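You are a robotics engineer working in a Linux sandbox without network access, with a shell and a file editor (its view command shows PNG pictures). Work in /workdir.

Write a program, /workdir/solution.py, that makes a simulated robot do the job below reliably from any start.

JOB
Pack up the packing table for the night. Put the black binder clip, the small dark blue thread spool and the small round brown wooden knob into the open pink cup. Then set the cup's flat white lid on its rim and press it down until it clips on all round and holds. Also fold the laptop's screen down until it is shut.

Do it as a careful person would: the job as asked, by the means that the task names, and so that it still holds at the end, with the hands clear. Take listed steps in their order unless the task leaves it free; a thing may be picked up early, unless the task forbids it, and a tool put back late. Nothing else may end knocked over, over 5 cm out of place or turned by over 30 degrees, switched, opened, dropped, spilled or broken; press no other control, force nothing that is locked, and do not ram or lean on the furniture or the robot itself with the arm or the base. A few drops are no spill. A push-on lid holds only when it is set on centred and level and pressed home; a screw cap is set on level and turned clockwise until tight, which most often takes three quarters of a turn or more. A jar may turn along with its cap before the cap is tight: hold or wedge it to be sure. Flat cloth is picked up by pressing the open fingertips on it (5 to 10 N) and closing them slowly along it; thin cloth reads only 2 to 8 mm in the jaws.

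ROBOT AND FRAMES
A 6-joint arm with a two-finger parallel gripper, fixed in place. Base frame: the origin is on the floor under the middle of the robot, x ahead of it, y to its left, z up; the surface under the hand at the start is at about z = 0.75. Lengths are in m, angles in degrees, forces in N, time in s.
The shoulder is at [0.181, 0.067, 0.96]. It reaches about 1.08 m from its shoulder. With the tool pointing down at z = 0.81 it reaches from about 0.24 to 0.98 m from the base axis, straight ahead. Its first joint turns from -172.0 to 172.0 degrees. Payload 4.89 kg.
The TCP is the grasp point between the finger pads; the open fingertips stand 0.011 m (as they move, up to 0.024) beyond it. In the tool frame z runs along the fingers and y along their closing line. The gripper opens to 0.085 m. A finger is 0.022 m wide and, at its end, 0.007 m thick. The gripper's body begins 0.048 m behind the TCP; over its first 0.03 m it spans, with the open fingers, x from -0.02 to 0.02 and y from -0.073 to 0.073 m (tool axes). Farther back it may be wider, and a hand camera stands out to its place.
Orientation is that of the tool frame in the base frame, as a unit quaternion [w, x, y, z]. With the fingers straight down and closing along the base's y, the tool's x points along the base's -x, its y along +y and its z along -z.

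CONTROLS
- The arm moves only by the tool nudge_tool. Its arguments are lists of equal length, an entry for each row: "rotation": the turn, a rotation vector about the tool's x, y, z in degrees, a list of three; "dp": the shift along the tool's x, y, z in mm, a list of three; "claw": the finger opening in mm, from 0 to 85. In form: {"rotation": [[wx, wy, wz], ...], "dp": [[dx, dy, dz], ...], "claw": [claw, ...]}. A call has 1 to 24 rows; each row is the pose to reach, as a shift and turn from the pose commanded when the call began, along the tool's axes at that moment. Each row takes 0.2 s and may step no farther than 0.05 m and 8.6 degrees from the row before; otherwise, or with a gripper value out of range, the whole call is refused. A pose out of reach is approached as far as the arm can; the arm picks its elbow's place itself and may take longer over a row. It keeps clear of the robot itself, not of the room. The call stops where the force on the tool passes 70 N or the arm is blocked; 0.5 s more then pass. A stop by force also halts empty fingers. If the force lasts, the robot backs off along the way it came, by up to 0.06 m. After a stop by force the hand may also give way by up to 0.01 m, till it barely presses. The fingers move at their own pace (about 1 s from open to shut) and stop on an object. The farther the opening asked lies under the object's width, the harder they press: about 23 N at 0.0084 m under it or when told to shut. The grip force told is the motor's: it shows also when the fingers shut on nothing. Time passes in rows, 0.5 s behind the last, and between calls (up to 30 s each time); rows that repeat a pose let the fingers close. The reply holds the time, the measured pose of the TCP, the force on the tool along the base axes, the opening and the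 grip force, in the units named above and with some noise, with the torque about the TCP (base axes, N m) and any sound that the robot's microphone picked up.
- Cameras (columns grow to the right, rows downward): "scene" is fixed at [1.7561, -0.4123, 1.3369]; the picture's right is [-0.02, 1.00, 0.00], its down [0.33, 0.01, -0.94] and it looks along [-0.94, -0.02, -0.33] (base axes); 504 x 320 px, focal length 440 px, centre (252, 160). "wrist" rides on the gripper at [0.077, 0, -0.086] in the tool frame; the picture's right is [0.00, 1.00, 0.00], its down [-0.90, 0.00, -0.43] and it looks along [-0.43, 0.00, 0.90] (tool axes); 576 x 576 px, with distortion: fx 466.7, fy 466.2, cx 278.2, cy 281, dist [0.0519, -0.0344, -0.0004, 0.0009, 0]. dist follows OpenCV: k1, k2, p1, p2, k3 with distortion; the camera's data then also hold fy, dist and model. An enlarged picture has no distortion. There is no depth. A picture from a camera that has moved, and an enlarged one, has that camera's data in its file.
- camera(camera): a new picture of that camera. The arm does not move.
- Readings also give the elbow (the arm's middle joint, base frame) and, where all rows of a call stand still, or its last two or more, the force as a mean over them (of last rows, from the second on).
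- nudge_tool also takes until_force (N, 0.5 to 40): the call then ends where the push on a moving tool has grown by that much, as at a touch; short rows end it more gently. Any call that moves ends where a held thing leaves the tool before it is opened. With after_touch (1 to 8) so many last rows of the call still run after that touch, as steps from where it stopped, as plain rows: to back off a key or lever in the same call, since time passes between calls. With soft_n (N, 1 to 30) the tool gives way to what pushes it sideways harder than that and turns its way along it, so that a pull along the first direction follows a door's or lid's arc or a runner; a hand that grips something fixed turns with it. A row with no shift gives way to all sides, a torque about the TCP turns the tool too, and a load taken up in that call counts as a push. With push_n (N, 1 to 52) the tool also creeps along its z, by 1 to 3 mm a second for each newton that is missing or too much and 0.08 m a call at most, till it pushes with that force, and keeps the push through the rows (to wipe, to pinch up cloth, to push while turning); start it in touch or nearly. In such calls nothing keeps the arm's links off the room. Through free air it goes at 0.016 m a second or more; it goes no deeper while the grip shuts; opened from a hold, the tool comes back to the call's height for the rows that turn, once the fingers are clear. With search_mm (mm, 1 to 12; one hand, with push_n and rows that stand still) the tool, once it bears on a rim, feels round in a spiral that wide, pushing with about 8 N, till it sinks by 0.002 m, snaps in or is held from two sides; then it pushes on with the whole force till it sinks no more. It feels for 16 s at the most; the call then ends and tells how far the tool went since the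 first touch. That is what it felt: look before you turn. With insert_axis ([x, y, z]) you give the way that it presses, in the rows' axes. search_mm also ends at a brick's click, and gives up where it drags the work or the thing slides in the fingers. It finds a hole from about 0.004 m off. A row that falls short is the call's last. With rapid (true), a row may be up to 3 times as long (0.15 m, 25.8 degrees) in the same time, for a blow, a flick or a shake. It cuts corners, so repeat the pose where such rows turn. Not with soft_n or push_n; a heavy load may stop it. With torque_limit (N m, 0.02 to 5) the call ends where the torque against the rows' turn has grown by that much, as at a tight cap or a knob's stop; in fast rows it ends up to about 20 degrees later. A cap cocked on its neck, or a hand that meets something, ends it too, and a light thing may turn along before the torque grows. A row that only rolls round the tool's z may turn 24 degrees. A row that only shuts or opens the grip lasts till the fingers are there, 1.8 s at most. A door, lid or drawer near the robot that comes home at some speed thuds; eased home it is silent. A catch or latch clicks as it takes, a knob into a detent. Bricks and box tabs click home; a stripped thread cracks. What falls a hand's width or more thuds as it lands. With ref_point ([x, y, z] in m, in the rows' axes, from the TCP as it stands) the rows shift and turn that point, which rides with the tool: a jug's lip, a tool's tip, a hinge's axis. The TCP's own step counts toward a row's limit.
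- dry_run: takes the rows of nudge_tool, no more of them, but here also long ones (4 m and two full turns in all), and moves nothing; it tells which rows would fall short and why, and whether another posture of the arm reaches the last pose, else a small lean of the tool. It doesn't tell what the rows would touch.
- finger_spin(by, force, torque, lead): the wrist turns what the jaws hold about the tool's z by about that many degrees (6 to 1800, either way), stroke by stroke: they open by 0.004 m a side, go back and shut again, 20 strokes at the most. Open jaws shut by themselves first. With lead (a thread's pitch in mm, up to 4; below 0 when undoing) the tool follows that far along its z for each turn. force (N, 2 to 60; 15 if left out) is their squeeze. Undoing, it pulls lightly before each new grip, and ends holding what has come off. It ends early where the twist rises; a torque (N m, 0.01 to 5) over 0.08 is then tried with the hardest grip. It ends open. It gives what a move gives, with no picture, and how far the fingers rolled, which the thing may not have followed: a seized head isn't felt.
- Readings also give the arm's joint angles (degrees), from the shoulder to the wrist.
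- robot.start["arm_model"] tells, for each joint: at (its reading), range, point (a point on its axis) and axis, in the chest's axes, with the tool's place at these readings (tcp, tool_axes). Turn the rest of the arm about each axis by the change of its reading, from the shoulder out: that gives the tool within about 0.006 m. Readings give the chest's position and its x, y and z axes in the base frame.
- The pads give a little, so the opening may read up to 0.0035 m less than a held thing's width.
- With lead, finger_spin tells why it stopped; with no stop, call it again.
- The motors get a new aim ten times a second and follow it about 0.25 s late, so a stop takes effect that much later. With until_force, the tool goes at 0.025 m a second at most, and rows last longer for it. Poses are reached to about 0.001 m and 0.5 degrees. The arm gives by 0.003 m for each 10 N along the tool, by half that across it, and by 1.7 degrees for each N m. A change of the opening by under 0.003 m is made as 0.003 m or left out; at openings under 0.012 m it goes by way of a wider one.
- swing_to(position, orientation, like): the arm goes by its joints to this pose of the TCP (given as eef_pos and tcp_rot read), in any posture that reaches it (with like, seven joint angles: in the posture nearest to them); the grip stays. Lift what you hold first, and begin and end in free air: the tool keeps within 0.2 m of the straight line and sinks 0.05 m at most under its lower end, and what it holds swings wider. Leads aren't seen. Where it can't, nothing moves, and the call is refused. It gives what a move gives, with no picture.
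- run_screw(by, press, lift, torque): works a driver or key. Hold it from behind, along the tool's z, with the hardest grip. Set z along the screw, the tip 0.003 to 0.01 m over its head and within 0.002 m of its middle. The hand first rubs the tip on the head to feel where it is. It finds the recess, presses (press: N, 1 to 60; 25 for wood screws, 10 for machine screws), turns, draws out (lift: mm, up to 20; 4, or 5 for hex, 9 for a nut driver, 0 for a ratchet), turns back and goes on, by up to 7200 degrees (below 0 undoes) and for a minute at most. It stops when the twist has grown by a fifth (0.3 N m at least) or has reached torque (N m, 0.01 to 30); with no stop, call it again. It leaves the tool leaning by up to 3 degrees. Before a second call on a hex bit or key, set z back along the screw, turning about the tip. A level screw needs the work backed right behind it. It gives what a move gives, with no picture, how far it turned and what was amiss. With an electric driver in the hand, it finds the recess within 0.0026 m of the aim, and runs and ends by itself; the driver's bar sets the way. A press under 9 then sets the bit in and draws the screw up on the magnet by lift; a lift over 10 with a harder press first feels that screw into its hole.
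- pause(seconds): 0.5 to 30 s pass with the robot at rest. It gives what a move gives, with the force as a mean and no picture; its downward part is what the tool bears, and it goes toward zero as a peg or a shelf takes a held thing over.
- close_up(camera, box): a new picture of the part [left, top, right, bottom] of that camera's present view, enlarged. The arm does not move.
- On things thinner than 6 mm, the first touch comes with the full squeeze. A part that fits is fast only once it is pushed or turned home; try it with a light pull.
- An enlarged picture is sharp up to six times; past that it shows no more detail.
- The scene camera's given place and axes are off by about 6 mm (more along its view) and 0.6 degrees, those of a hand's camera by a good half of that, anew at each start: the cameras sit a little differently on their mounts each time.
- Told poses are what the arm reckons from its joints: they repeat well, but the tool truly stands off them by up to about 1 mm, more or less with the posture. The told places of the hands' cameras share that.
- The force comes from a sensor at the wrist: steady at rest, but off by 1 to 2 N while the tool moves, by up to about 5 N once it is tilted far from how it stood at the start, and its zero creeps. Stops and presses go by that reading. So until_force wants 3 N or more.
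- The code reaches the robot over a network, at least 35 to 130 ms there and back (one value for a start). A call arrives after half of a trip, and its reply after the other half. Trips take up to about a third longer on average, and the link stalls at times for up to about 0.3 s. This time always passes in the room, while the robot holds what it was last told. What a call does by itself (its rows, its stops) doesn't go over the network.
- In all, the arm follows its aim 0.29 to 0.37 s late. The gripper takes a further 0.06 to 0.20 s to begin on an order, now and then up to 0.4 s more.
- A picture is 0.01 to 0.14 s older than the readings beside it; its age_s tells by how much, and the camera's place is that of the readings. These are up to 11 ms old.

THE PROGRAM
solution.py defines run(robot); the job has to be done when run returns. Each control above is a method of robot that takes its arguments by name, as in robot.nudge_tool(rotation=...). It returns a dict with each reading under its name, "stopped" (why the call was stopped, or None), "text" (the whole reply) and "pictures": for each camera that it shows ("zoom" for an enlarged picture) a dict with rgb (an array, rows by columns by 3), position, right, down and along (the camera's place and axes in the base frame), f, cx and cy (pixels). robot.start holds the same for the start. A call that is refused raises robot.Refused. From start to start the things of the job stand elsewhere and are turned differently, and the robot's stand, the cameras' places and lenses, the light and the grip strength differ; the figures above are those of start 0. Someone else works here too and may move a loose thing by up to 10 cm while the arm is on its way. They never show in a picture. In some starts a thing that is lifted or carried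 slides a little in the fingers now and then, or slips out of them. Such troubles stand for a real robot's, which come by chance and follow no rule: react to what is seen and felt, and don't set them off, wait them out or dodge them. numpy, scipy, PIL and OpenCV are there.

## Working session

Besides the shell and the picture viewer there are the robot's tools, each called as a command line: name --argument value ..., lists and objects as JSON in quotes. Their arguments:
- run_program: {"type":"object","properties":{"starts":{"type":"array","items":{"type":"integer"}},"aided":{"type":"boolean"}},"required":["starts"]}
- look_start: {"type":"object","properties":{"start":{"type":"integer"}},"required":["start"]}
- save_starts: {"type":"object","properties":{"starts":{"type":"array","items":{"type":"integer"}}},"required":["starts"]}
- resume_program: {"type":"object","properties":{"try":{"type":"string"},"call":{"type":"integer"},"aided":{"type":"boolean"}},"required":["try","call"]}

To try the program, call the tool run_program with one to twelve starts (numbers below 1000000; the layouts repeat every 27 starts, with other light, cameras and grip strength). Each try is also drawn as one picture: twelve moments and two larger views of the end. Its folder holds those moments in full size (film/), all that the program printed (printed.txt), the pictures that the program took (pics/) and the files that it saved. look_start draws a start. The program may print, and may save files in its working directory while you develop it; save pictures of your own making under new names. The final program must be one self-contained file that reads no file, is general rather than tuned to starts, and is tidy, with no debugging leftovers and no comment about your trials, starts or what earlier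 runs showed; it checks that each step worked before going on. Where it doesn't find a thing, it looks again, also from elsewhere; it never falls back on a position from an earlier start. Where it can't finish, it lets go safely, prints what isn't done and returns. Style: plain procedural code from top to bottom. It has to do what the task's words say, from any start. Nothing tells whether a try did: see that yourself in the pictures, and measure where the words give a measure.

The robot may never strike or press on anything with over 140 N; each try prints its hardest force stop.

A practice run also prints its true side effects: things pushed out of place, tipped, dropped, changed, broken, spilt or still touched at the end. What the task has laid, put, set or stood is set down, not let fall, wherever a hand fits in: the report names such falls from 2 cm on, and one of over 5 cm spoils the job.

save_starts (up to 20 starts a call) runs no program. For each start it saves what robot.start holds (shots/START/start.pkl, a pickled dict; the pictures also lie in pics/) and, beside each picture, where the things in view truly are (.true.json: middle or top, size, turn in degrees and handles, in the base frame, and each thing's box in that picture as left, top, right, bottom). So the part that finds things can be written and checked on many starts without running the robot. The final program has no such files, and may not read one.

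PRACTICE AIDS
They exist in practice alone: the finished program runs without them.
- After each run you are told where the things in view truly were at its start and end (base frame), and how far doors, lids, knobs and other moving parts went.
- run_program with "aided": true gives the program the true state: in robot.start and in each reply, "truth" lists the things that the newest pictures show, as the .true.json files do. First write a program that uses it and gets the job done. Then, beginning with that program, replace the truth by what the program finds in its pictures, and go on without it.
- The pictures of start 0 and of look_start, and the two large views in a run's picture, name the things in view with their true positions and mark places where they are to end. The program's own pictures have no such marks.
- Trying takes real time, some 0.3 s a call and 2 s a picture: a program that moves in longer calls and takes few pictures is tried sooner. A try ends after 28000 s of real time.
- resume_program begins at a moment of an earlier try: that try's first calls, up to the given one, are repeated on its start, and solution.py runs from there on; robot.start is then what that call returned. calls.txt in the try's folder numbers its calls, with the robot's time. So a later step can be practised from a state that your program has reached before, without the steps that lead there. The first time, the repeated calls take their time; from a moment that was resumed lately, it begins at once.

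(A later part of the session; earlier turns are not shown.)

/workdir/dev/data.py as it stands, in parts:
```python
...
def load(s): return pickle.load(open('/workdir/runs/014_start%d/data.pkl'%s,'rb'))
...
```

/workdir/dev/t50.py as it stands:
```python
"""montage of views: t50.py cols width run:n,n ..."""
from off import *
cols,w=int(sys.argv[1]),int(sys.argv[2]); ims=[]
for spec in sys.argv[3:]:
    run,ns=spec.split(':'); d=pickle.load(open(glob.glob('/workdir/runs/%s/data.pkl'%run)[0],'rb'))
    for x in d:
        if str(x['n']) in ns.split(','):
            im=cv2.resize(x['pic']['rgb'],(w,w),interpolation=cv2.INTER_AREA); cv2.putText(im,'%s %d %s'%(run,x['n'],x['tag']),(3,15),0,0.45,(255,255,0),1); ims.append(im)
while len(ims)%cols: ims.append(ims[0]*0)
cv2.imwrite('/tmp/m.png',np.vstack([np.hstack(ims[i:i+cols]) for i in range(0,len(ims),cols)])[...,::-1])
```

run_program --starts '[32,34,37,38,54,55,56,58,60,61]' --aided true

```text
start 32: the program ran to its end; ended at 259 s after 156 calls; force stops 0; side effects: none; picture: runs/045_start32/film.png
truly, at the start (base frame, m): binder clip middle [0.586, -0.116, 0.758], turned 108.0 degrees; dessert cup middle [0.462, -0.759, 0.785], turned 164.0 degrees; thread spool middle [0.436, -0.421, 0.765], turned 84.0 degrees; drawer knob middle [0.352, -0.624, 0.762], turned 171.0 degrees; laptop lid middle [0.607, -0.387, 0.853], turned to 128.0 degrees (shut 0.0, open 135.0); tape packet middle [0.01, -0.8, 0.947], turned 172.0 degrees; vest box middle [0.01, -0.798, 0.897], turned -179.0 degrees
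truly, at the end (base frame, m): dessert cup middle [0.46, -0.764, 0.785], turned 165.0 degrees; laptop lid middle [0.783, -0.35, 0.768], turned to -0.0 degrees (shut 0.0, open 135.0); laptop middle [0.782, -0.35, 0.757], turned 102.0 degrees; tag punch lever middle [0.929, -0.02, 0.886], turned to -0.0 degrees (shut 0.0, open 48.0); swing tag middle [0.7, -0.09, 0.75], turned -85.0 degrees; tag punch middle [0.935, -0.02, 0.779], turned -90.0 degrees; swing tag middle [0.7, -0.028, 0.75], turned -91.0 degrees; paper cup middle [0.91, -0.68, 0.798], turned -180.0 degrees; crumpled tissue middle [0.722, -0.685, 0.77], turned -160.0 degrees
truly, parts that move: laptop lid turns from 0 (shut) to 135 (open) degrees: 128 at the start, -0 to 128 on the way, -0 at the end; tag punch lever turns from 0 (shut) to 48 (open) degrees: -0 at the start, -0 to -0 on the way, -0 at the end; snap press lever turns from 0 (shut) to 55 (open) degrees: -0 at the start, -0 to -0 on the way, -0 at the end
found clip:13 spool:1 knob:2 cup:4 lid:4 True
  31 pick clip True [18, 0, 0] w 0.0319
  39 release_in_cup clip True [-62, 0, 0] w 0.0396
  50 pick spool True [-45, 0, 0] w 0.0268
  ! 55 release_in_cup stopped in row 16: the force on the tool  [0.4672, -0.7697, 0.8084] w 0.0268
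  58 release_in_cup spool True [-62, 0, 0] w 0.0343
  69 pick knob True [-60, 0, 0] w 0.0268
  ! 74 release_in_cup stopped in row 13: the force on the tool  [0.4554, -0.7469, 0.8247] w 0.0268
  77 release_in_cup knob True [-62, 0, 0] w 0.0352
lid None
  93 pick_lid True [-56, 8, 0] w 0.0851
lid [ 0.5 -1.  66.  -3.3  0.4]
  113 nudge_lid None [-92, 0, 0] w 0.0851
lid [-1.6 -5.3 63.8 -0.   0.3]
  ! 124 press_lid  ['heard: snap'] [0.4596, -0.7633, 0.8466] w 0.0
pressed -0.0060 16
  125 press_lid True [-63, 0, 0] w 0.0
lid [ 0.2  0.1 62.6 -0.   0.3]
  149 swing_screen True [2, 7, -77] w 0.0851
The table is packed up.
t 259.1 cpu 14 calls 156 pics 24

start 34: the program ran to its end; ended at 260 s after 156 calls; force stops 0; side effects: none; picture: runs/045_start34/film.png
truly, at the start (base frame, m): binder clip middle [0.362, 0.127, 0.758], turned 42.0 degrees; dessert cup middle [0.407, -0.767, 0.785], turned 25.0 degrees; thread spool middle [0.451, -0.231, 0.765], turned 141.0 degrees; drawer knob middle [0.342, -0.622, 0.762], turned -78.0 degrees; laptop lid middle [0.557, -0.387, 0.853], turned to 128.0 degrees (shut 0.0, open 135.0); tape packet middle [-0.04, -0.8, 0.947], turned 172.0 degrees; vest box middle [-0.04, -0.798, 0.897], turned -179.0 degrees
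truly, at the end (base frame, m): dessert cup middle [0.408, -0.769, 0.785], turned 24.0 degrees; laptop lid middle [0.733, -0.348, 0.768], turned to -0.0 degrees (shut 0.0, open 135.0); laptop middle [0.731, -0.348, 0.757], turned 102.0 degrees; tag punch lever middle [0.879, -0.02, 0.886], turned to -0.0 degrees (shut 0.0, open 48.0); swing tag middle [0.65, -0.09, 0.75], turned -85.0 degrees; tag punch middle [0.885, -0.02, 0.779], turned -90.0 degrees; swing tag middle [0.65, -0.028, 0.75], turned -91.0 degrees; paper cup middle [0.86, -0.68, 0.798], turned -180.0 degrees; swing tag middle [0.65, 0.034, 0.75], turned -92.0 degrees; crumpled tissue middle [0.672, -0.685, 0.77], turned -160.0 degrees
truly, parts that move: laptop lid turns from 0 (shut) to 135 (open) degrees: 128 at the start, -0 to 128 on the way, -0 at the end; snap press lever turns from 0 (shut) to 55 (open) degrees: -0 at the start, -0 to -0 on the way, -0 at the end; badge die tray slides from 0 (shut) to 80 (open) mm: 0 at the start, 0 to 0 on the way, 0 at the end; tag punch lever turns from 0 (shut) to 48 (open) degrees: -0 at the start, -0 to -0 on the way, -0 at the end; snap press ram slides from 0 (shut) to 60 (open) mm: -0 at the start, -0 to -0 on the way, -0 at the end
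found clip:16 spool:2 knob:1 cup:2 lid:3 True
  32 pick clip True [-48, -1, 0] w 0.0318
  41 release_in_cup clip True [-66, 0, 0] w 0.0395
  52 pick spool True [-30, 30, 0] w 0.0262
  ! 58 release_in_cup stopped in row 16: the force on the tool  [0.4125, -0.7792, 0.8108] w 0.0262
  61 release_in_cup spool True [-66, 0, 0] w 0.0343
  72 pick knob True [-15, 0, 0] w 0.0262
  ! 77 release_in_cup stopped in row 11: the force on the tool  [0.4015, -0.7559, 0.8304] w 0.0262
  ! 81 release_in_cup stopped in row 16: the force on the tool  [0.4119, -0.7793, 0.8048] w 0.0262
  84 release_in_cup knob True [-65, 0, 0] w 0.0347
lid None
  102 pick_lid True [-56, 8, 0] w 0.0851
lid [ 0.9 -1.5 65.1 -0.1  0. ]
  ! 124 press_lid  ['heard: snap'] [0.4079, -0.7688, 0.8466] w 0.0
pressed -0.0060 12
  125 press_lid True [-66, 0, 0] w 0.0
lid [-0.1  0.2 63.9 -0.1  0. ]
  149 swing_screen True [3, 7, -77] w 0.0851
The table is packed up.
t 259.6 cpu 13 calls 156 pics 23

start 37: the program ran to its end; ended at 300 s after 171 calls; force stops 0; side effects: none; picture: runs/045_start37/film.png
truly, at the start (base frame, m): binder clip middle [0.47, -0.113, 0.758], turned -150.0 degrees; dessert cup middle [0.585, -0.743, 0.785], turned -174.0 degrees; thread spool middle [0.532, -0.256, 0.765], turned -20.0 degrees; drawer knob middle [0.41, -0.725, 0.762], turned 57.0 degrees; laptop lid middle [0.607, -0.387, 0.853], turned to 128.0 degrees (shut 0.0, open 135.0); lid middle [0.47, -0.63, 0.755], turned 180.0 degrees
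truly, at the end (base frame, m): dessert cup middle [0.585, -0.745, 0.785], turned -178.0 degrees; laptop lid middle [0.782, -0.35, 0.768], turned to -0.0 degrees (shut 0.0, open 135.0); laptop middle [0.78, -0.351, 0.757], turned 102.0 degrees; tag punch lever middle [0.929, -0.02, 0.886], turned to -0.0 degrees (shut 0.0, open 48.0); swing tag middle [0.7, -0.09, 0.75], turned -85.0 degrees; tag punch middle [0.935, -0.02, 0.779], turned -90.0 degrees; swing tag middle [0.7, -0.028, 0.75], turned -91.0 degrees; paper cup middle [0.91, -0.68, 0.798], turned -180.0 degrees; swing tag middle [0.7, 0.034, 0.75], turned -92.0 degrees; crumpled tissue middle [0.722, -0.685, 0.77], turned -160.0 degrees
truly, parts that move: laptop lid turns from 0 (shut) to 135 (open) degrees: 128 at the start, -0 to 128 on the way, -0 at the end; tag punch lever turns from 0 (shut) to 48 (open) degrees: -0 at the start, -0 to -0 on the way, -0 at the end; snap press ram slides from 0 (shut) to 60 (open) mm: -0 at the start, -0 to -0 on the way, -0 at the end; snap press lever turns from 0 (shut) to 55 (open) degrees: -0 at the start, -0 to -0 on the way, -0 at the end
found clip:16 spool:2 knob:2 cup:4 lid:4 True
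  31 pick clip True [-60, 10, 0] w 0.0321
  39 release_in_cup clip True [-55, 8, 0] w 0.0408
  50 pick spool True [-30, 40, 0] w 0.0264
  ! 51 carry_to_cup stopped in row 14: the held thing left t  [0.4545, -0.4478, 0.8175] w 0.0
  55 search spool True [-49, 0, 0] w 0.0852
  62 pick spool True [-45, 0, 0] w 0.0249
  70 release_in_cup spool True [-55, 8, 0] w 0.0327
  82 pick knob False [-60, 0, 0] w 0.0579
  92 pick knob True [-75, 0, 0] w 0.0276
  99 release_in_cup knob True [-55, 8, 0] w 0.0351
lid None
  116 pick_lid True [-56, 8, 0] w 0.0831
lid [ 0.8 -1.1 63.9 -0.1  0.4]
  ! 139 press_lid  ['heard: snap'] [0.5883, -0.7521, 0.8468] w 0.0
pressed -0.0068 15
  140 press_lid True [-55, 6, 0] w 0.0
lid [-0.1 -0.2 62.7 -0.2  0.3]
  164 swing_screen True [2, 7, -77] w 0.0852
The table is packed up.
t 299.8 cpu 16 calls 171 pics 27

start 38: the program ran to its end; ended at 416 s after 227 calls; force stops 0; side effects: none; picture: runs/045_start38/film.png
truly, at the start (base frame, m): binder clip middle [0.423, -0.044, 0.758], turned -11.0 degrees; dessert cup middle [0.528, -0.682, 0.785], turned -178.0 degrees; thread spool middle [0.509, -0.111, 0.765], turned -80.0 degrees; drawer knob middle [0.313, -0.658, 0.762], turned 22.0 degrees; laptop lid middle [0.557, -0.387, 0.853], turned to 128.0 degrees (shut 0.0, open 135.0)
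truly, at the end (base frame, m): dessert cup middle [0.529, -0.683, 0.785], turned -178.0 degrees; thread spool middle [0.516, -0.664, 0.774], turned -126.0 degrees; laptop lid middle [0.732, -0.349, 0.78], turned to 5.9 degrees (shut 0.0, open 135.0); laptop middle [0.73, -0.349, 0.757], turned 102.0 degrees; tag punch lever middle [0.879, -0.02, 0.886], turned to -0.0 degrees (shut 0.0, open 48.0); swing tag middle [0.65, -0.09, 0.75], turned -85.0 degrees; tag punch middle [0.885, -0.02, 0.779], turned -90.0 degrees; swing tag middle [0.65, -0.028, 0.75], turned -91.0 degrees; swing tag middle [0.65, 0.034, 0.75], turned -92.0 degrees
truly, parts that move: laptop lid turns from 0 (shut) to 135 (open) degrees: 128 at the start, 5.5 to 128 on the way, 5.9 at the end; snap press lever turns from 0 (shut) to 55 (open) degrees: -0 at the start, -0 to -0 on the way, -0 at the end; tag punch lever turns from 0 (shut) to 48 (open) degrees: -0 at the start, -0 to -0 on the way, -0 at the end; snap press ram slides from 0 (shut) to 60 (open) mm: -0 at the start, -0 to -0 on the way, -0 at the end
found clip:15 spool:2 knob:0 cup:1 lid:0 True
  31 pick clip True [-99, 0, 0] w 0.032
  39 release_in_cup clip True [-55, 0, 0] w 0.0399
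  50 pick spool True [-15, 0, 0] w 0.0252
  ! 56 release_in_cup stopped in row 16: the force on the tool  [0.535, -0.6924, 0.8082] w 0.0252
  59 release_in_cup spool True [-55, 0, 0] w 0.0332
  70 pick knob True [-75, 0, 0] w 0.0275
  ! 75 release_in_cup stopped in row 13: the force on the tool  [0.5203, -0.6717, 0.825] w 0.0275
  81 release_in_cup knob True [-56, 0, 0] w 0.036
lid None
  97 pick_lid True [-56, 8, 0] w 0.0852
lid None
  162 search lid False [-90, 0, 0] w 0.0857
  ! 166 swing_screen  ['heard: thud'] [0.4799, -0.194, 1.0363] w 0.0852
  183 swing_screen True [2, 7, -77] w 0.0852
Not done: lid on, laptop shut
t 415.9 cpu 33 calls 227 pics 47

start 54: the program ran to its end; ended at 276 s after 166 calls; force stops 0; side effects: none; picture: runs/045_start54/film.png
truly, at the start (base frame, m): binder clip middle [0.376, -0.229, 0.758], turned -110.0 degrees; dessert cup middle [0.513, -0.846, 0.785], turned 92.0 degrees; thread spool middle [0.485, -0.159, 0.765], turned 65.0 degrees; drawer knob middle [0.52, -0.728, 0.762], turned 84.0 degrees; laptop lid middle [0.557, -0.437, 0.853], turned to 128.0 degrees (shut 0.0, open 135.0); lid middle [0.42, -0.68, 0.755], turned 180.0 degrees
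truly, at the end (base frame, m): dessert cup middle [0.513, -0.847, 0.785], turned 93.0 degrees; laptop lid middle [0.732, -0.398, 0.768], turned to -0.0 degrees (shut 0.0, open 135.0); laptop middle [0.73, -0.398, 0.757], turned 102.0 degrees; tag punch lever middle [0.879, -0.07, 0.886], turned to -0.0 degrees (shut 0.0, open 48.0); swing tag middle [0.65, -0.14, 0.75], turned -85.0 degrees; tag punch middle [0.885, -0.07, 0.779], turned -90.0 degrees; swing tag middle [0.65, -0.078, 0.75], turned -91.0 degrees; paper cup middle [0.86, -0.73, 0.798], turned -180.0 degrees; swing tag middle [0.65, -0.016, 0.75], turned -92.0 degrees; crumpled tissue middle [0.672, -0.735, 0.77], turned -160.0 degrees
truly, parts that move: laptop lid turns from 0 (shut) to 135 (open) degrees: 128 at the start, -0 to 128 on the way, -0 at the end; tag punch lever turns from 0 (shut) to 48 (open) degrees: -0 at the start, -0 to -0 on the way, -0 at the end
found clip:14 spool:1 knob:1 cup:2 lid:2 True
  31 pick clip True [-21, 10, 0] w 0.032
  39 release_in_cup clip True [-62, 20, 0] w 0.04
  50 pick spool True [-15, 0, 0] w 0.0263
  58 release_in_cup spool True [-62, 20, 0] w 0.0349
  69 pick knob True [-60, 0, 0] w 0.0266
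  76 release_in_cup knob True [-62, 20, 0] w 0.0356
lid None
  ! 94 pick_lid stopped in row 3: the held thing left th  [0.402, -0.6533, 0.7861] w 0.0749
  97 pick_lid False [-56, 8, 0] w 0.085
  108 pick_lid True [-56, 8, 0] w 0.085
lid [ 0.7 -1.4 64.1  0.1  0. ]
  ! 134 press_lid  ['heard: snap'] [0.515, -0.8508, 0.8475] w 0.0
pressed -0.0072 22
  135 press_lid True [-62, 16, 0] w 0.0
lid [-0.1  0.1 62.7  0.1  0.1]
  159 swing_screen True [2, 7, -77] w 0.0853
The table is packed up.
t 275.9 cpu 14 calls 166 pics 24

start 55: the program ran to its end; ended at 378 s after 236 calls; force stops 0; side effects: none; picture: runs/045_start55/film.png
truly, at the start (base frame, m): binder clip middle [0.504, -0.077, 0.758], turned -174.0 degrees; dessert cup middle [0.532, -0.802, 0.785], turned 97.0 degrees; thread spool middle [0.476, -0.469, 0.765], turned -106.0 degrees; drawer knob middle [0.324, -0.892, 0.762], turned 29.0 degrees; laptop lid middle [0.557, -0.487, 0.853], turned to 128.0 degrees (shut 0.0, open 135.0); snap press lever middle [0.801, 0.07, 1.1], turned to -0.0 degrees (shut 0.0, open 55.0)
truly, at the end (base frame, m): dessert cup middle [0.541, -0.813, 0.785], turned 94.0 degrees; laptop lid middle [0.733, -0.447, 0.768], turned to -0.0 degrees (shut 0.0, open 135.0); laptop middle [0.731, -0.447, 0.757], turned 102.0 degrees; tag punch lever middle [0.879, -0.12, 0.886], turned to -0.0 degrees (shut 0.0, open 48.0); swing tag middle [0.65, -0.19, 0.75], turned -85.0 degrees; tag punch middle [0.885, -0.12, 0.779], turned -90.0 degrees; swing tag middle [0.65, -0.128, 0.75], turned -91.0 degrees; paper cup middle [0.86, -0.78, 0.798], turned 180.0 degrees; swing tag middle [0.65, -0.066, 0.75], turned -92.0 degrees; crumpled tissue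 middle [0.672, -0.785, 0.77], turned -160.0 degrees
truly, parts that move: laptop lid turns from 0 (shut) to 135 (open) degrees: 128 at the start, -0 to 128 on the way, -0 at the end; snap press lever turns from 0 (shut) to 55 (open) degrees: -0 at the start, -0 to -0 on the way, -0 at the end; snap press ram slides from 0 (shut) to 60 (open) mm: -0 at the start, -0 to -0 on the way, -0 at the end; tag punch lever turns from 0 (shut) to 48 (open) degrees: -0 at the start, -0 to -0 on the way, -0 at the end; badge die tray slides from 0 (shut) to 80 (open) mm: 0 at the start, 0 to 0 on the way, 0 at the end
found clip:15 spool:1 knob:2 cup:3 lid:1 True
  31 pick clip True [-84, 10, 0] w 0.0319
  39 release_in_cup clip True [-59, 12, 0] w 0.04
  50 pick spool True [-15, 30, 0] w 0.0268
  ! 51 carry_to_cup stopped in row 11: the held thing left t  [0.4346, -0.6449, 0.8292] w 0.0
  55 search spool True [-60, 0, 0] w 0.0852
  62 pick spool True [-45, 10, 0] w 0.0248
  69 release_in_cup spool True [-59, 12, 0] w 0.0331
  80 pick knob True [-75, 10, 0] w 0.0271
  87 release_in_cup knob True [-60, 12, 0] w 0.0355
lid None
  105 pick_lid True [-34, 8, 0] w 0.0852
  ! 106 seat_lid stopped in row 8: the held thing left th  [0.411, -0.7004, 0.8413] w 0.0725
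lid None
  133 pick_lid False [28, 8, 0] w 0.0848
  146 pick_lid False [28, 8, 0] w 0.0852
  162 pick_lid False [11, 8, 0] w 0.0852
  173 pick_lid True [0, 8, 0] w 0.0852
lid [ 1.3 -1.3 65.9 -5.4 -2.3]
  194 nudge_lid None [-59, 0, 0] w 0.0852
lid [ 1.2 -3.3 63.5  0.2  0.1]
  ! 205 press_lid  ['heard: snap'] [0.5439, -0.8172, 0.8474] w 0.0
pressed -0.0072 12
  206 press_lid True [-59, 14, 0] w 0.0
lid [-0.4  0.4 62.3  0.3  0.2]
  229 swing_screen True [2, 7, -77] w 0.0848
The table is packed up.
t 378.1 cpu 21 calls 236 pics 35

start 56: the program ran to its end; ended at 257 s after 152 calls; force stops 0; side effects: none; picture: runs/045_start56/film.png
truly, at the start (base frame, m): binder clip middle [0.416, -0.094, 0.758], turned 0.0 degrees; dessert cup middle [0.475, -0.823, 0.785], turned 38.0 degrees; thread spool middle [0.355, -0.22, 0.765], turned -24.0 degrees; drawer knob middle [0.378, -0.859, 0.762], turned 25.0 degrees; laptop lid middle [0.557, -0.437, 0.853], turned to 128.0 degrees (shut 0.0, open 135.0); tape packet middle [-0.04, -0.85, 0.947], turned 172.0 degrees; vest box middle [-0.04, -0.848, 0.897], turned -179.0 degrees
truly, at the end (base frame, m): dessert cup middle [0.475, -0.824, 0.785], turned 38.0 degrees; laptop lid middle [0.733, -0.399, 0.768], turned to -0.0 degrees (shut 0.0, open 135.0); laptop middle [0.731, -0.399, 0.757], turned 102.0 degrees; tag punch lever middle [0.879, -0.07, 0.886], turned to -0.0 degrees (shut 0.0, open 48.0); swing tag middle [0.65, -0.14, 0.75], turned -85.0 degrees; tag punch middle [0.885, -0.07, 0.779], turned -90.0 degrees; swing tag middle [0.65, -0.078, 0.75], turned -91.0 degrees; paper cup middle [0.86, -0.73, 0.798], turned 180.0 degrees; swing tag middle [0.65, -0.016, 0.75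], turned -92.0 degrees; crumpled tissue middle [0.672, -0.735, 0.77], turned -160.0 degrees
truly, parts that move: laptop lid turns from 0 (shut) to 135 (open) degrees: 128 at the start, -0 to 128 on the way, -0 at the end; snap press lever turns from 0 (shut) to 55 (open) degrees: -0 at the start, -0 to -0 on the way, -0 at the end; tag punch lever turns from 0 (shut) to 48 (open) degrees: -0 at the start, -0 to -0 on the way, -0 at the end; snap press ram slides from 0 (shut) to 60 (open) mm: -0 at the start, -0 to -0 on the way, -0 at the end
found clip:15 spool:2 knob:1 cup:1 lid:3 True
  31 pick clip True [-90, 10, 0] w 0.0319
  39 release_in_cup clip True [-63, 12, 0] w 0.04
  50 pick spool True [-30, 0, 0] w 0.0268
  ! 56 release_in_cup stopped in row 15: the force on the tool  [0.4776, -0.8303, 0.8082] w 0.0268
  59 release_in_cup spool True [-63, 12, 0] w 0.0355
  70 pick knob True [-30, 10, 0] w 0.0268
  ! 75 release_in_cup stopped in row 13: the force on the tool  [0.4678, -0.8096, 0.824] w 0.0268
  78 release_in_cup knob True [-63, 12, 0] w 0.0352
lid None
  96 pick_lid True [-56, 8, 0] w 0.0852
lid [-0.1 -0.5 64.2 -0.2 -0.1]
  ! 120 press_lid  ['heard: snap'] [0.4783, -0.8309, 0.8474] w 0.0
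pressed -0.0065 19
  121 press_lid True [-63, 8, 0] w 0.0
lid [ 0.3  0.5 63.  -0.1 -0. ]
  145 swing_screen True [2, 7, -77] w 0.0852
The table is packed up.
t 256.6 cpu 14 calls 152 pics 23

start 58: the program ran to its end; ended at 361 s after 214 calls; force stops 0; side effects: none; picture: runs/045_start58/film.png
truly, at the start (base frame, m): binder clip middle [0.484, -0.171, 0.758], turned 46.0 degrees; dessert cup middle [0.557, -0.838, 0.785], turned 92.0 degrees; thread spool middle [0.367, -0.462, 0.765], turned -61.0 degrees; drawer knob middle [0.538, -0.715, 0.762], turned -150.0 degrees; laptop lid middle [0.557, -0.487, 0.853], turned to 128.0 degrees (shut 0.0, open 135.0)
truly, at the end (base frame, m): dessert cup middle [0.558, -0.839, 0.785], turned 93.0 degrees; laptop lid middle [0.733, -0.449, 0.768], turned to -0.0 degrees (shut 0.0, open 135.0); laptop middle [0.731, -0.45, 0.757], turned 102.0 degrees; tag punch lever middle [0.879, -0.12, 0.886], turned to -0.0 degrees (shut 0.0, open 48.0); swing tag middle [0.65, -0.19, 0.75], turned -85.0 degrees; tag punch middle [0.885, -0.12, 0.779], turned -90.0 degrees; swing tag middle [0.65, -0.128, 0.75], turned -91.0 degrees; paper cup middle [0.86, -0.78, 0.798], turned 180.0 degrees; swing tag middle [0.65, -0.066, 0.75], turned -92.0 degrees; crumpled tissue middle [0.672, -0.785, 0.77], turned -160.0 degrees
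truly, parts that move: laptop lid turns from 0 (shut) to 135 (open) degrees: 128 at the start, -0 to 128 on the way, -0 at the end; snap press lever turns from 0 (shut) to 55 (open) degrees: -0 at the start, -0 to -0 on the way, -0 at the end; tag punch lever turns from 0 (shut) to 48 (open) degrees: -0 at the start, -0 to -0 on the way, -0 at the end; snap press ram slides from 0 (shut) to 60 (open) mm: -0 at the start, -0 to -0 on the way, -0 at the end
found clip:15 spool:2 knob:1 cup:1 lid:1 True
  31 pick clip True [-45, 20, 0] w 0.032
  39 release_in_cup clip True [-44, 24, 0] w 0.0399
  50 pick spool True [-60, 0, 0] w 0.0269
  57 release_in_cup spool True [-44, 24, 0] w 0.034
  68 pick knob True [60, 9, 0] w 0.0272
  ! 73 release_in_cup stopped in row 11: the force on the tool  [0.5463, -0.8272, 0.8281] w 0.0272
  ! 77 release_in_cup stopped in row 10: the force on the tool  [0.5598, -0.8401, 0.8325] w 0.0272
  ! 81 release_in_cup stopped in row 11: the force on the tool  [0.5507, -0.8315, 0.8294] w 0.0272
  ! 85 release_in_cup stopped in row 12: the force on the tool  [0.5465, -0.8269, 0.8266] w 0.0272
  88 release_in_cup knob True [-44, 24, 0] w 0.0355
lid None
  106 pick_lid True [-56, 8, 0] w 0.0852
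  ! 107 seat_lid stopped in row 9: the held thing left th  [0.4572, -0.7214, 0.8421] w 0.0748
lid None
  133 pick_lid True [18, 8, 0] w 0.0819
  ! 134 seat_lid stopped in row 1: the held thing left th  [0.4606, -0.7767, 0.7853] w 0.0775
lid None
  159 pick_lid True [18, 8, 0] w 0.0852
lid [ 0.7 -0.4 65.6 -0.1  0.3]
  ! 182 press_lid  ['heard: snap'] [0.5598, -0.8406, 0.8489] w 0.0
pressed -0.0060 13
  183 press_lid True [-59, 20, 0] w 0.0
lid [-0.5 -0.3 64.4 -0.1  0.2]
  207 swing_screen True [2, 7, -77] w 0.0852
The table is packed up.
t 361.4 cpu 20 calls 214 pics 33

start 60: the program ran to its end; ended at 263 s after 153 calls; force stops 0; side effects: none; picture: runs/045_start60/film.png
truly, at the start (base frame, m): binder clip middle [0.342, 0.047, 0.758], turned -93.0 degrees; dessert cup middle [0.521, -0.749, 0.785], turned 19.0 degrees; thread spool middle [0.503, -0.094, 0.765], turned -170.0 degrees; drawer knob middle [0.405, -0.74, 0.762], turned 149.0 degrees; laptop lid middle [0.557, -0.387, 0.853], turned to 128.0 degrees (shut 0.0, open 135.0); snap press lever middle [0.801, 0.17, 1.1], turned to -0.0 degrees (shut 0.0, open 55.0); snap press ram middle [0.83, 0.17, 0.888], slid to -0.0 (shut 0.0, open 0.06); tag punch lever middle [0.879, -0.02, 0.886], turned to -0.0 degrees (shut 0.0, open 48.0)
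truly, at the end (base frame, m): dessert cup middle [0.521, -0.75, 0.785], turned 18.0 degrees; laptop lid middle [0.732, -0.35, 0.768], turned to -0.0 degrees (shut 0.0, open 135.0); laptop middle [0.73, -0.35, 0.757], turned 102.0 degrees; tag punch lever middle [0.879, -0.02, 0.886], turned to -0.0 degrees (shut 0.0, open 48.0); swing tag middle [0.65, -0.09, 0.75], turned -85.0 degrees; tag punch middle [0.885, -0.02, 0.779], turned -90.0 degrees; swing tag middle [0.65, -0.028, 0.75], turned -91.0 degrees; paper cup middle [0.86, -0.68, 0.798], turned -180.0 degrees; swing tag middle [0.65, 0.034, 0.75], turned -92.0 degrees; crumpled tissue middle [0.672, -0.685, 0.77], turned -160.0 degrees
truly, parts that move: laptop lid turns from 0 (shut) to 135 (open) degrees: 128 at the start, -0 to 128 on the way, -0 at the end; snap press lever turns from 0 (shut) to 55 (open) degrees: -0 at the start, -0 to -0 on the way, -0 at the end; snap press ram slides from 0 (shut) to 60 (open) mm: -0 at the start, -0 to -0 on the way, -0 at the end; tag punch lever turns from 0 (shut) to 48 (open) degrees: -0 at the start, -0 to -0 on the way, -0 at the end
  28 search clip True [-90, 0, 0] w 0.0853
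found clip:17 spool:2 knob:2 cup:2 lid:3 True
  35 pick clip True [-3, -10, 0] w 0.0321
  43 release_in_cup clip True [-58, 2, 0] w 0.0407
  54 pick spool True [-15, 0, 0] w 0.0252
  62 release_in_cup spool True [-59, 2, 0] w 0.0332
  73 pick knob True [-60, 0, 0] w 0.0272
  ! 78 release_in_cup stopped in row 16: the force on the tool  [0.5122, -0.7375, 0.8055] w 0.0272
  81 release_in_cup knob True [-58, 2, 0] w 0.0356
lid None
  99 pick_lid True [-56, 8, 0] w 0.0853
lid [-0.2 -0.5 64.1 -0.3 -0. ]
  ! 121 press_lid  ['heard: snap'] [0.5202, -0.7509, 0.8474] w 0.0
pressed -0.0052 13
  122 press_lid True [-59, 0, 0] w 0.0
lid [ 0.4  0.2 62.8 -0.4  0. ]
  146 swing_screen True [2, 7, -77] w 0.0848
The table is packed up.
t 263.2 cpu 14 calls 153 pics 24

start 61: the program ran to its end; ended at 276 s after 159 calls; force stops 0; side effects: none; picture: runs/045_start61/film.png
truly, at the start (base frame, m): binder clip middle [0.362, 0.127, 0.758], turned 42.0 degrees; dessert cup middle [0.407, -0.767, 0.785], turned 24.0 degrees; thread spool middle [0.451, -0.231, 0.765], turned 141.0 degrees; drawer knob middle [0.342, -0.622, 0.762], turned -78.0 degrees; laptop lid middle [0.557, -0.387, 0.853], turned to 128.0 degrees (shut 0.0, open 135.0); snap press lever middle [0.801, 0.17, 1.1], turned to -0.0 degrees (shut 0.0, open 55.0); swing tag middle [0.65, -0.028, 0.75], turned -91.0 degrees; swing tag middle [0.65, -0.09, 0.75], turned -85.0 degrees; swing tag middle [0.65, 0.034, 0.75], turned -92.0 degrees; tag punch lever middle [0.879, -0.02, 0.886], turned to -0.0 degrees (shut 0.0, open 48.0); snap stud middle [0.663, 0.143, 0.755], turned 180.0 degrees; snap press ram middle [0.83, 0.17, 0.888], slid to -0.0 (shut 0.0, open 0.06); snap stud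 middle [0.697, 0.143, 0.755], turned 180.0 degrees; stud dish middle [0.68, 0.16, 0.756], turned 180.0 degrees; snap stud middle [0.663, 0.177, 0.755], turned 180.0 degrees
truly, at the end (base frame, m): dessert cup middle [0.407, -0.768, 0.785], turned 26.0 degrees; laptop lid middle [0.736, -0.348, 0.768], turned to -0.0 degrees (shut 0.0, open 135.0); laptop middle [0.734, -0.349, 0.757], turned 101.0 degrees; tag punch lever middle [0.879, -0.02, 0.886], turned to -0.0 degrees (shut 0.0, open 48.0); swing tag middle [0.65, -0.09, 0.75], turned -85.0 degrees; tag punch middle [0.885, -0.02, 0.779], turned -90.0 degrees; swing tag middle [0.65, -0.028, 0.75], turned -91.0 degrees; paper cup middle [0.86, -0.68, 0.798], turned 180.0 degrees; swing tag middle [0.65, 0.034, 0.75], turned -92.0 degrees; crumpled tissue middle [0.672, -0.685, 0.77], turned -160.0 degrees
truly, parts that move: laptop lid turns from 0 (shut) to 135 (open) degrees: 128 at the start, -0 to 128 on the way, -0 at the end; snap press lever turns from 0 (shut) to 55 (open) degrees: -0 at the start, -0 to -0 on the way, -0 at the end; tag punch lever turns from 0 (shut) to 48 (open) degrees: -0 at the start, -0 to -0 on the way, -0 at the end; snap press ram slides from 0 (shut) to 60 (open) mm: -0 at the start, -0 to -0 on the way, -0 at the end; badge die tray slides from 0 (shut) to 80 (open) mm: 0 at the start, 0 to 0 on the way, 0 at the end
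found clip:12 spool:1 knob:4 cup:2 lid:4 True
  32 pick clip True [-51, 0, 0] w 0.0324
  41 release_in_cup clip True [-66, 0, 0] w 0.041
  52 pick spool True [-45, 30, 0] w 0.0269
  ! 58 release_in_cup stopped in row 16: the force on the tool  [0.4127, -0.7777, 0.8121] w 0.0269
  61 release_in_cup spool True [-66, 0, 0] w 0.0355
  72 pick knob True [-15, 0, 0] w 0.0277
  ! 77 release_in_cup stopped in row 13: the force on the tool  [0.4014, -0.7541, 0.8248] w 0.0277
  ! 81 release_in_cup stopped in row 16: the force on the tool  [0.4115, -0.7786, 0.8051] w 0.0277
  84 release_in_cup knob True [-66, 0, 0] w 0.0359
lid None
  102 pick_lid True [-56, 8, 0] w 0.0846
lid [ 0.2 -1.5 63.3  0.   0.2]
  ! 127 press_lid  ['heard: snap'] [0.4084, -0.7682, 0.8465] w 0.0
pressed -0.0061 23
  128 press_lid True [-66, 0, 0] w 0.0
lid [ 0.1 -0.3 62.3  0.   0.2]
  152 swing_screen True [2, 7, -77] w 0.085
The table is packed up.
t 275.8 cpu 14 calls 159 pics 23
```

```bash
cd /workdir/dev && sed -n 92,118p ../runs/045_start38/calls.txt | tr '\n' ';'; python - <<'E'
import pickle,numpy as np
d=pickle.load(open('/workdir/runs/045_start38/data.pkl','rb'))
for x in d:
    if 85<x['n']<175: print(x['n'],x['tag'],np.round(x['p'],3),x['w'],[(t['centre'],t.get('tilt')) for t in x['truth'] if t['name']=='lid'])
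E
```

```text
92 164.9 s nudge_tool;93 166.4 s nudge_tool;94 167.4 s nudge_tool;95 169.4 s nudge_tool;96 170.6 s nudge_tool;97 171.9 s nudge_tool;98 174.6 s nudge_tool;99 176.9 s nudge_tool;100 177.9 s nudge_tool;101 178.0 s camera;102 179.0 s nudge_tool;103 180.1 s nudge_tool;104 182.5 s nudge_tool;105 184.5 s nudge_tool;106 186.1 s nudge_tool;107 187.3 s nudge_tool;108 188.9 s nudge_tool;109 190.5 s nudge_tool;110 191.4 s nudge_tool;111 191.5 s camera;112 194.6 s nudge_tool;113 195.5 s nudge_tool;114 195.6 s camera;115 198.5 s nudge_tool;116 199.4 s nudge_tool;117 199.5 s camera;118 202.8 s nudge_tool;88 close_cup [ 0.503 -0.656  0.896] 0.0852 [([0.42, -0.63, 0.755], 0)]
91 close_look [ 0.395 -0.596  0.875] 0.0852 [([0.42, -0.63, 0.755], 0)]
101 seat_lid [ 0.5   -0.655  0.842] 0.0852 [([0.525, -0.68, 0.834], 4)]
111 close_cup [ 0.503 -0.657  0.895] 0.0857 [([0.528, -0.682, 0.887], 4)]
114 close_cup [ 0.517 -0.543  1.02 ] 0.0857 [([0.52, -0.576, 1.005], 8)]
117 close_cup [ 0.414 -0.602  1.02 ] 0.0857 [([0.442, -0.621, 1.005], 8)]
120 close_look [ 0.503 -0.657  0.895] 0.0857 [([0.528, -0.682, 0.887], 4)]
123 close_look [ 0.499 -0.653  0.875] 0.0857 [([0.524, -0.678, 0.865], 0)]
126 search [ 0.495 -0.634  1.06 ] 0.0857 [([0.514, -0.661, 1.044], 8)]
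129 search [ 0.495 -0.634  1.06 ] 0.0857 [([0.486, -0.665, 1.045], 8)]
132 search [ 0.51  -0.698  1.107] 0.0857 [([0.522, -0.729, 1.092], 8)]
135 search [ 0.38  -0.659  1.199] 0.0857 [([0.41, -0.667, 1.18], 16)]
138 search [ 0.38 -0.66  1.2 ] 0.0857 [([0.386, -0.692, 1.185], 8)]
141 search [ 0.345 -0.778  1.11 ] 0.0857 [([0.367, -0.803, 1.095], 8)]
144 search [ 0.616 -0.42   1.194] 0.0857 [([0.642, -0.42, 1.168], 28)]
147 search [ 0.359 -0.421  1.02 ] 0.0857 [([0.395, -0.42, 1.014], 7)]
150 search [ 0.36  -0.329  1.199] 0.0857 [([0.39, -0.329, 1.179], 16)]
153 search [ 0.449 -0.15   1.12 ] 0.0857 [([0.46, -0.118, 1.105], 8)]
156 search [ 0.36 -0.1   1.08] 0.0857 [([0.391, -0.111, 1.065], 8)]
159 search [0.421 0.    1.2  ] 0.0857 [([0.45, 0.0, 1.178], 21)]
162 search [0.449 0.15  1.119] 0.0857 [([0.449, 0.117, 1.104], 9)]
165 None [ 0.615 -0.419  1.196] 0.0857 [([0.641, -0.419, 1.17], 29)]
```

```bash
cd /workdir/dev && python t50.py 3 380 045_start38:101,111,114 045_start37:120,131 045_start56:100; python - <<'E'
import pickle,numpy as np,glob
for f in sorted(glob.glob('/workdir/runs/04[05]*/data.pkl')):
    d=pickle.load(open(f,'rb'))
    for x in d:
        if x['tag']=='seat_lid':
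            t=[t for t in x['truth'] if t['name']=='lid']
            if t:
                loc=x['R'].T@(np.array(t[0]['centre'])-x['p']); print(f[14:25],x['n'],x['w'],np.round(1000*loc,1),t[0].get('tilt'))
E
```

```text
040_start30 98 0.0853 [-33.2   0.3  16.4] 4
040_start39 114 0.0852 [-33.6   1.1  16. ] 5
040_start40 141 0.0853 [-34.7   0.7  15.2] 4
040_start41 100 0.0853 [-33.1  -0.3  15.7] 4
040_start42 100 0.0851 [-33.   -0.9  16.3] 4
040_start54 144 0.0842 [-33.8   0.3  15.8] 4
045_start32 97 0.0851 [-33.2   0.7  16.6] 4
045_start34 106 0.0851 [-33.5  -0.1  15.8] 4
045_start37 120 0.0831 [-36.   -0.3  17.3] 4
045_start38 101 0.0852 [-33.3   0.2  15.3] 4
045_start54 112 0.085 [-33.2  -0.2  15.9] 4
045_start55 177 0.0852 [-34.   -1.1  15.8] 4
045_start56 100 0.0852 [-33.3  -0.8  16.2] 4
045_start58 163 0.0852 [-33.    0.5  16.2] 4
045_start60 103 0.0853 [-34.2   0.2  15.8] 4
045_start61 106 0.0846 [-32.8  -0.7  15.7] 5
```

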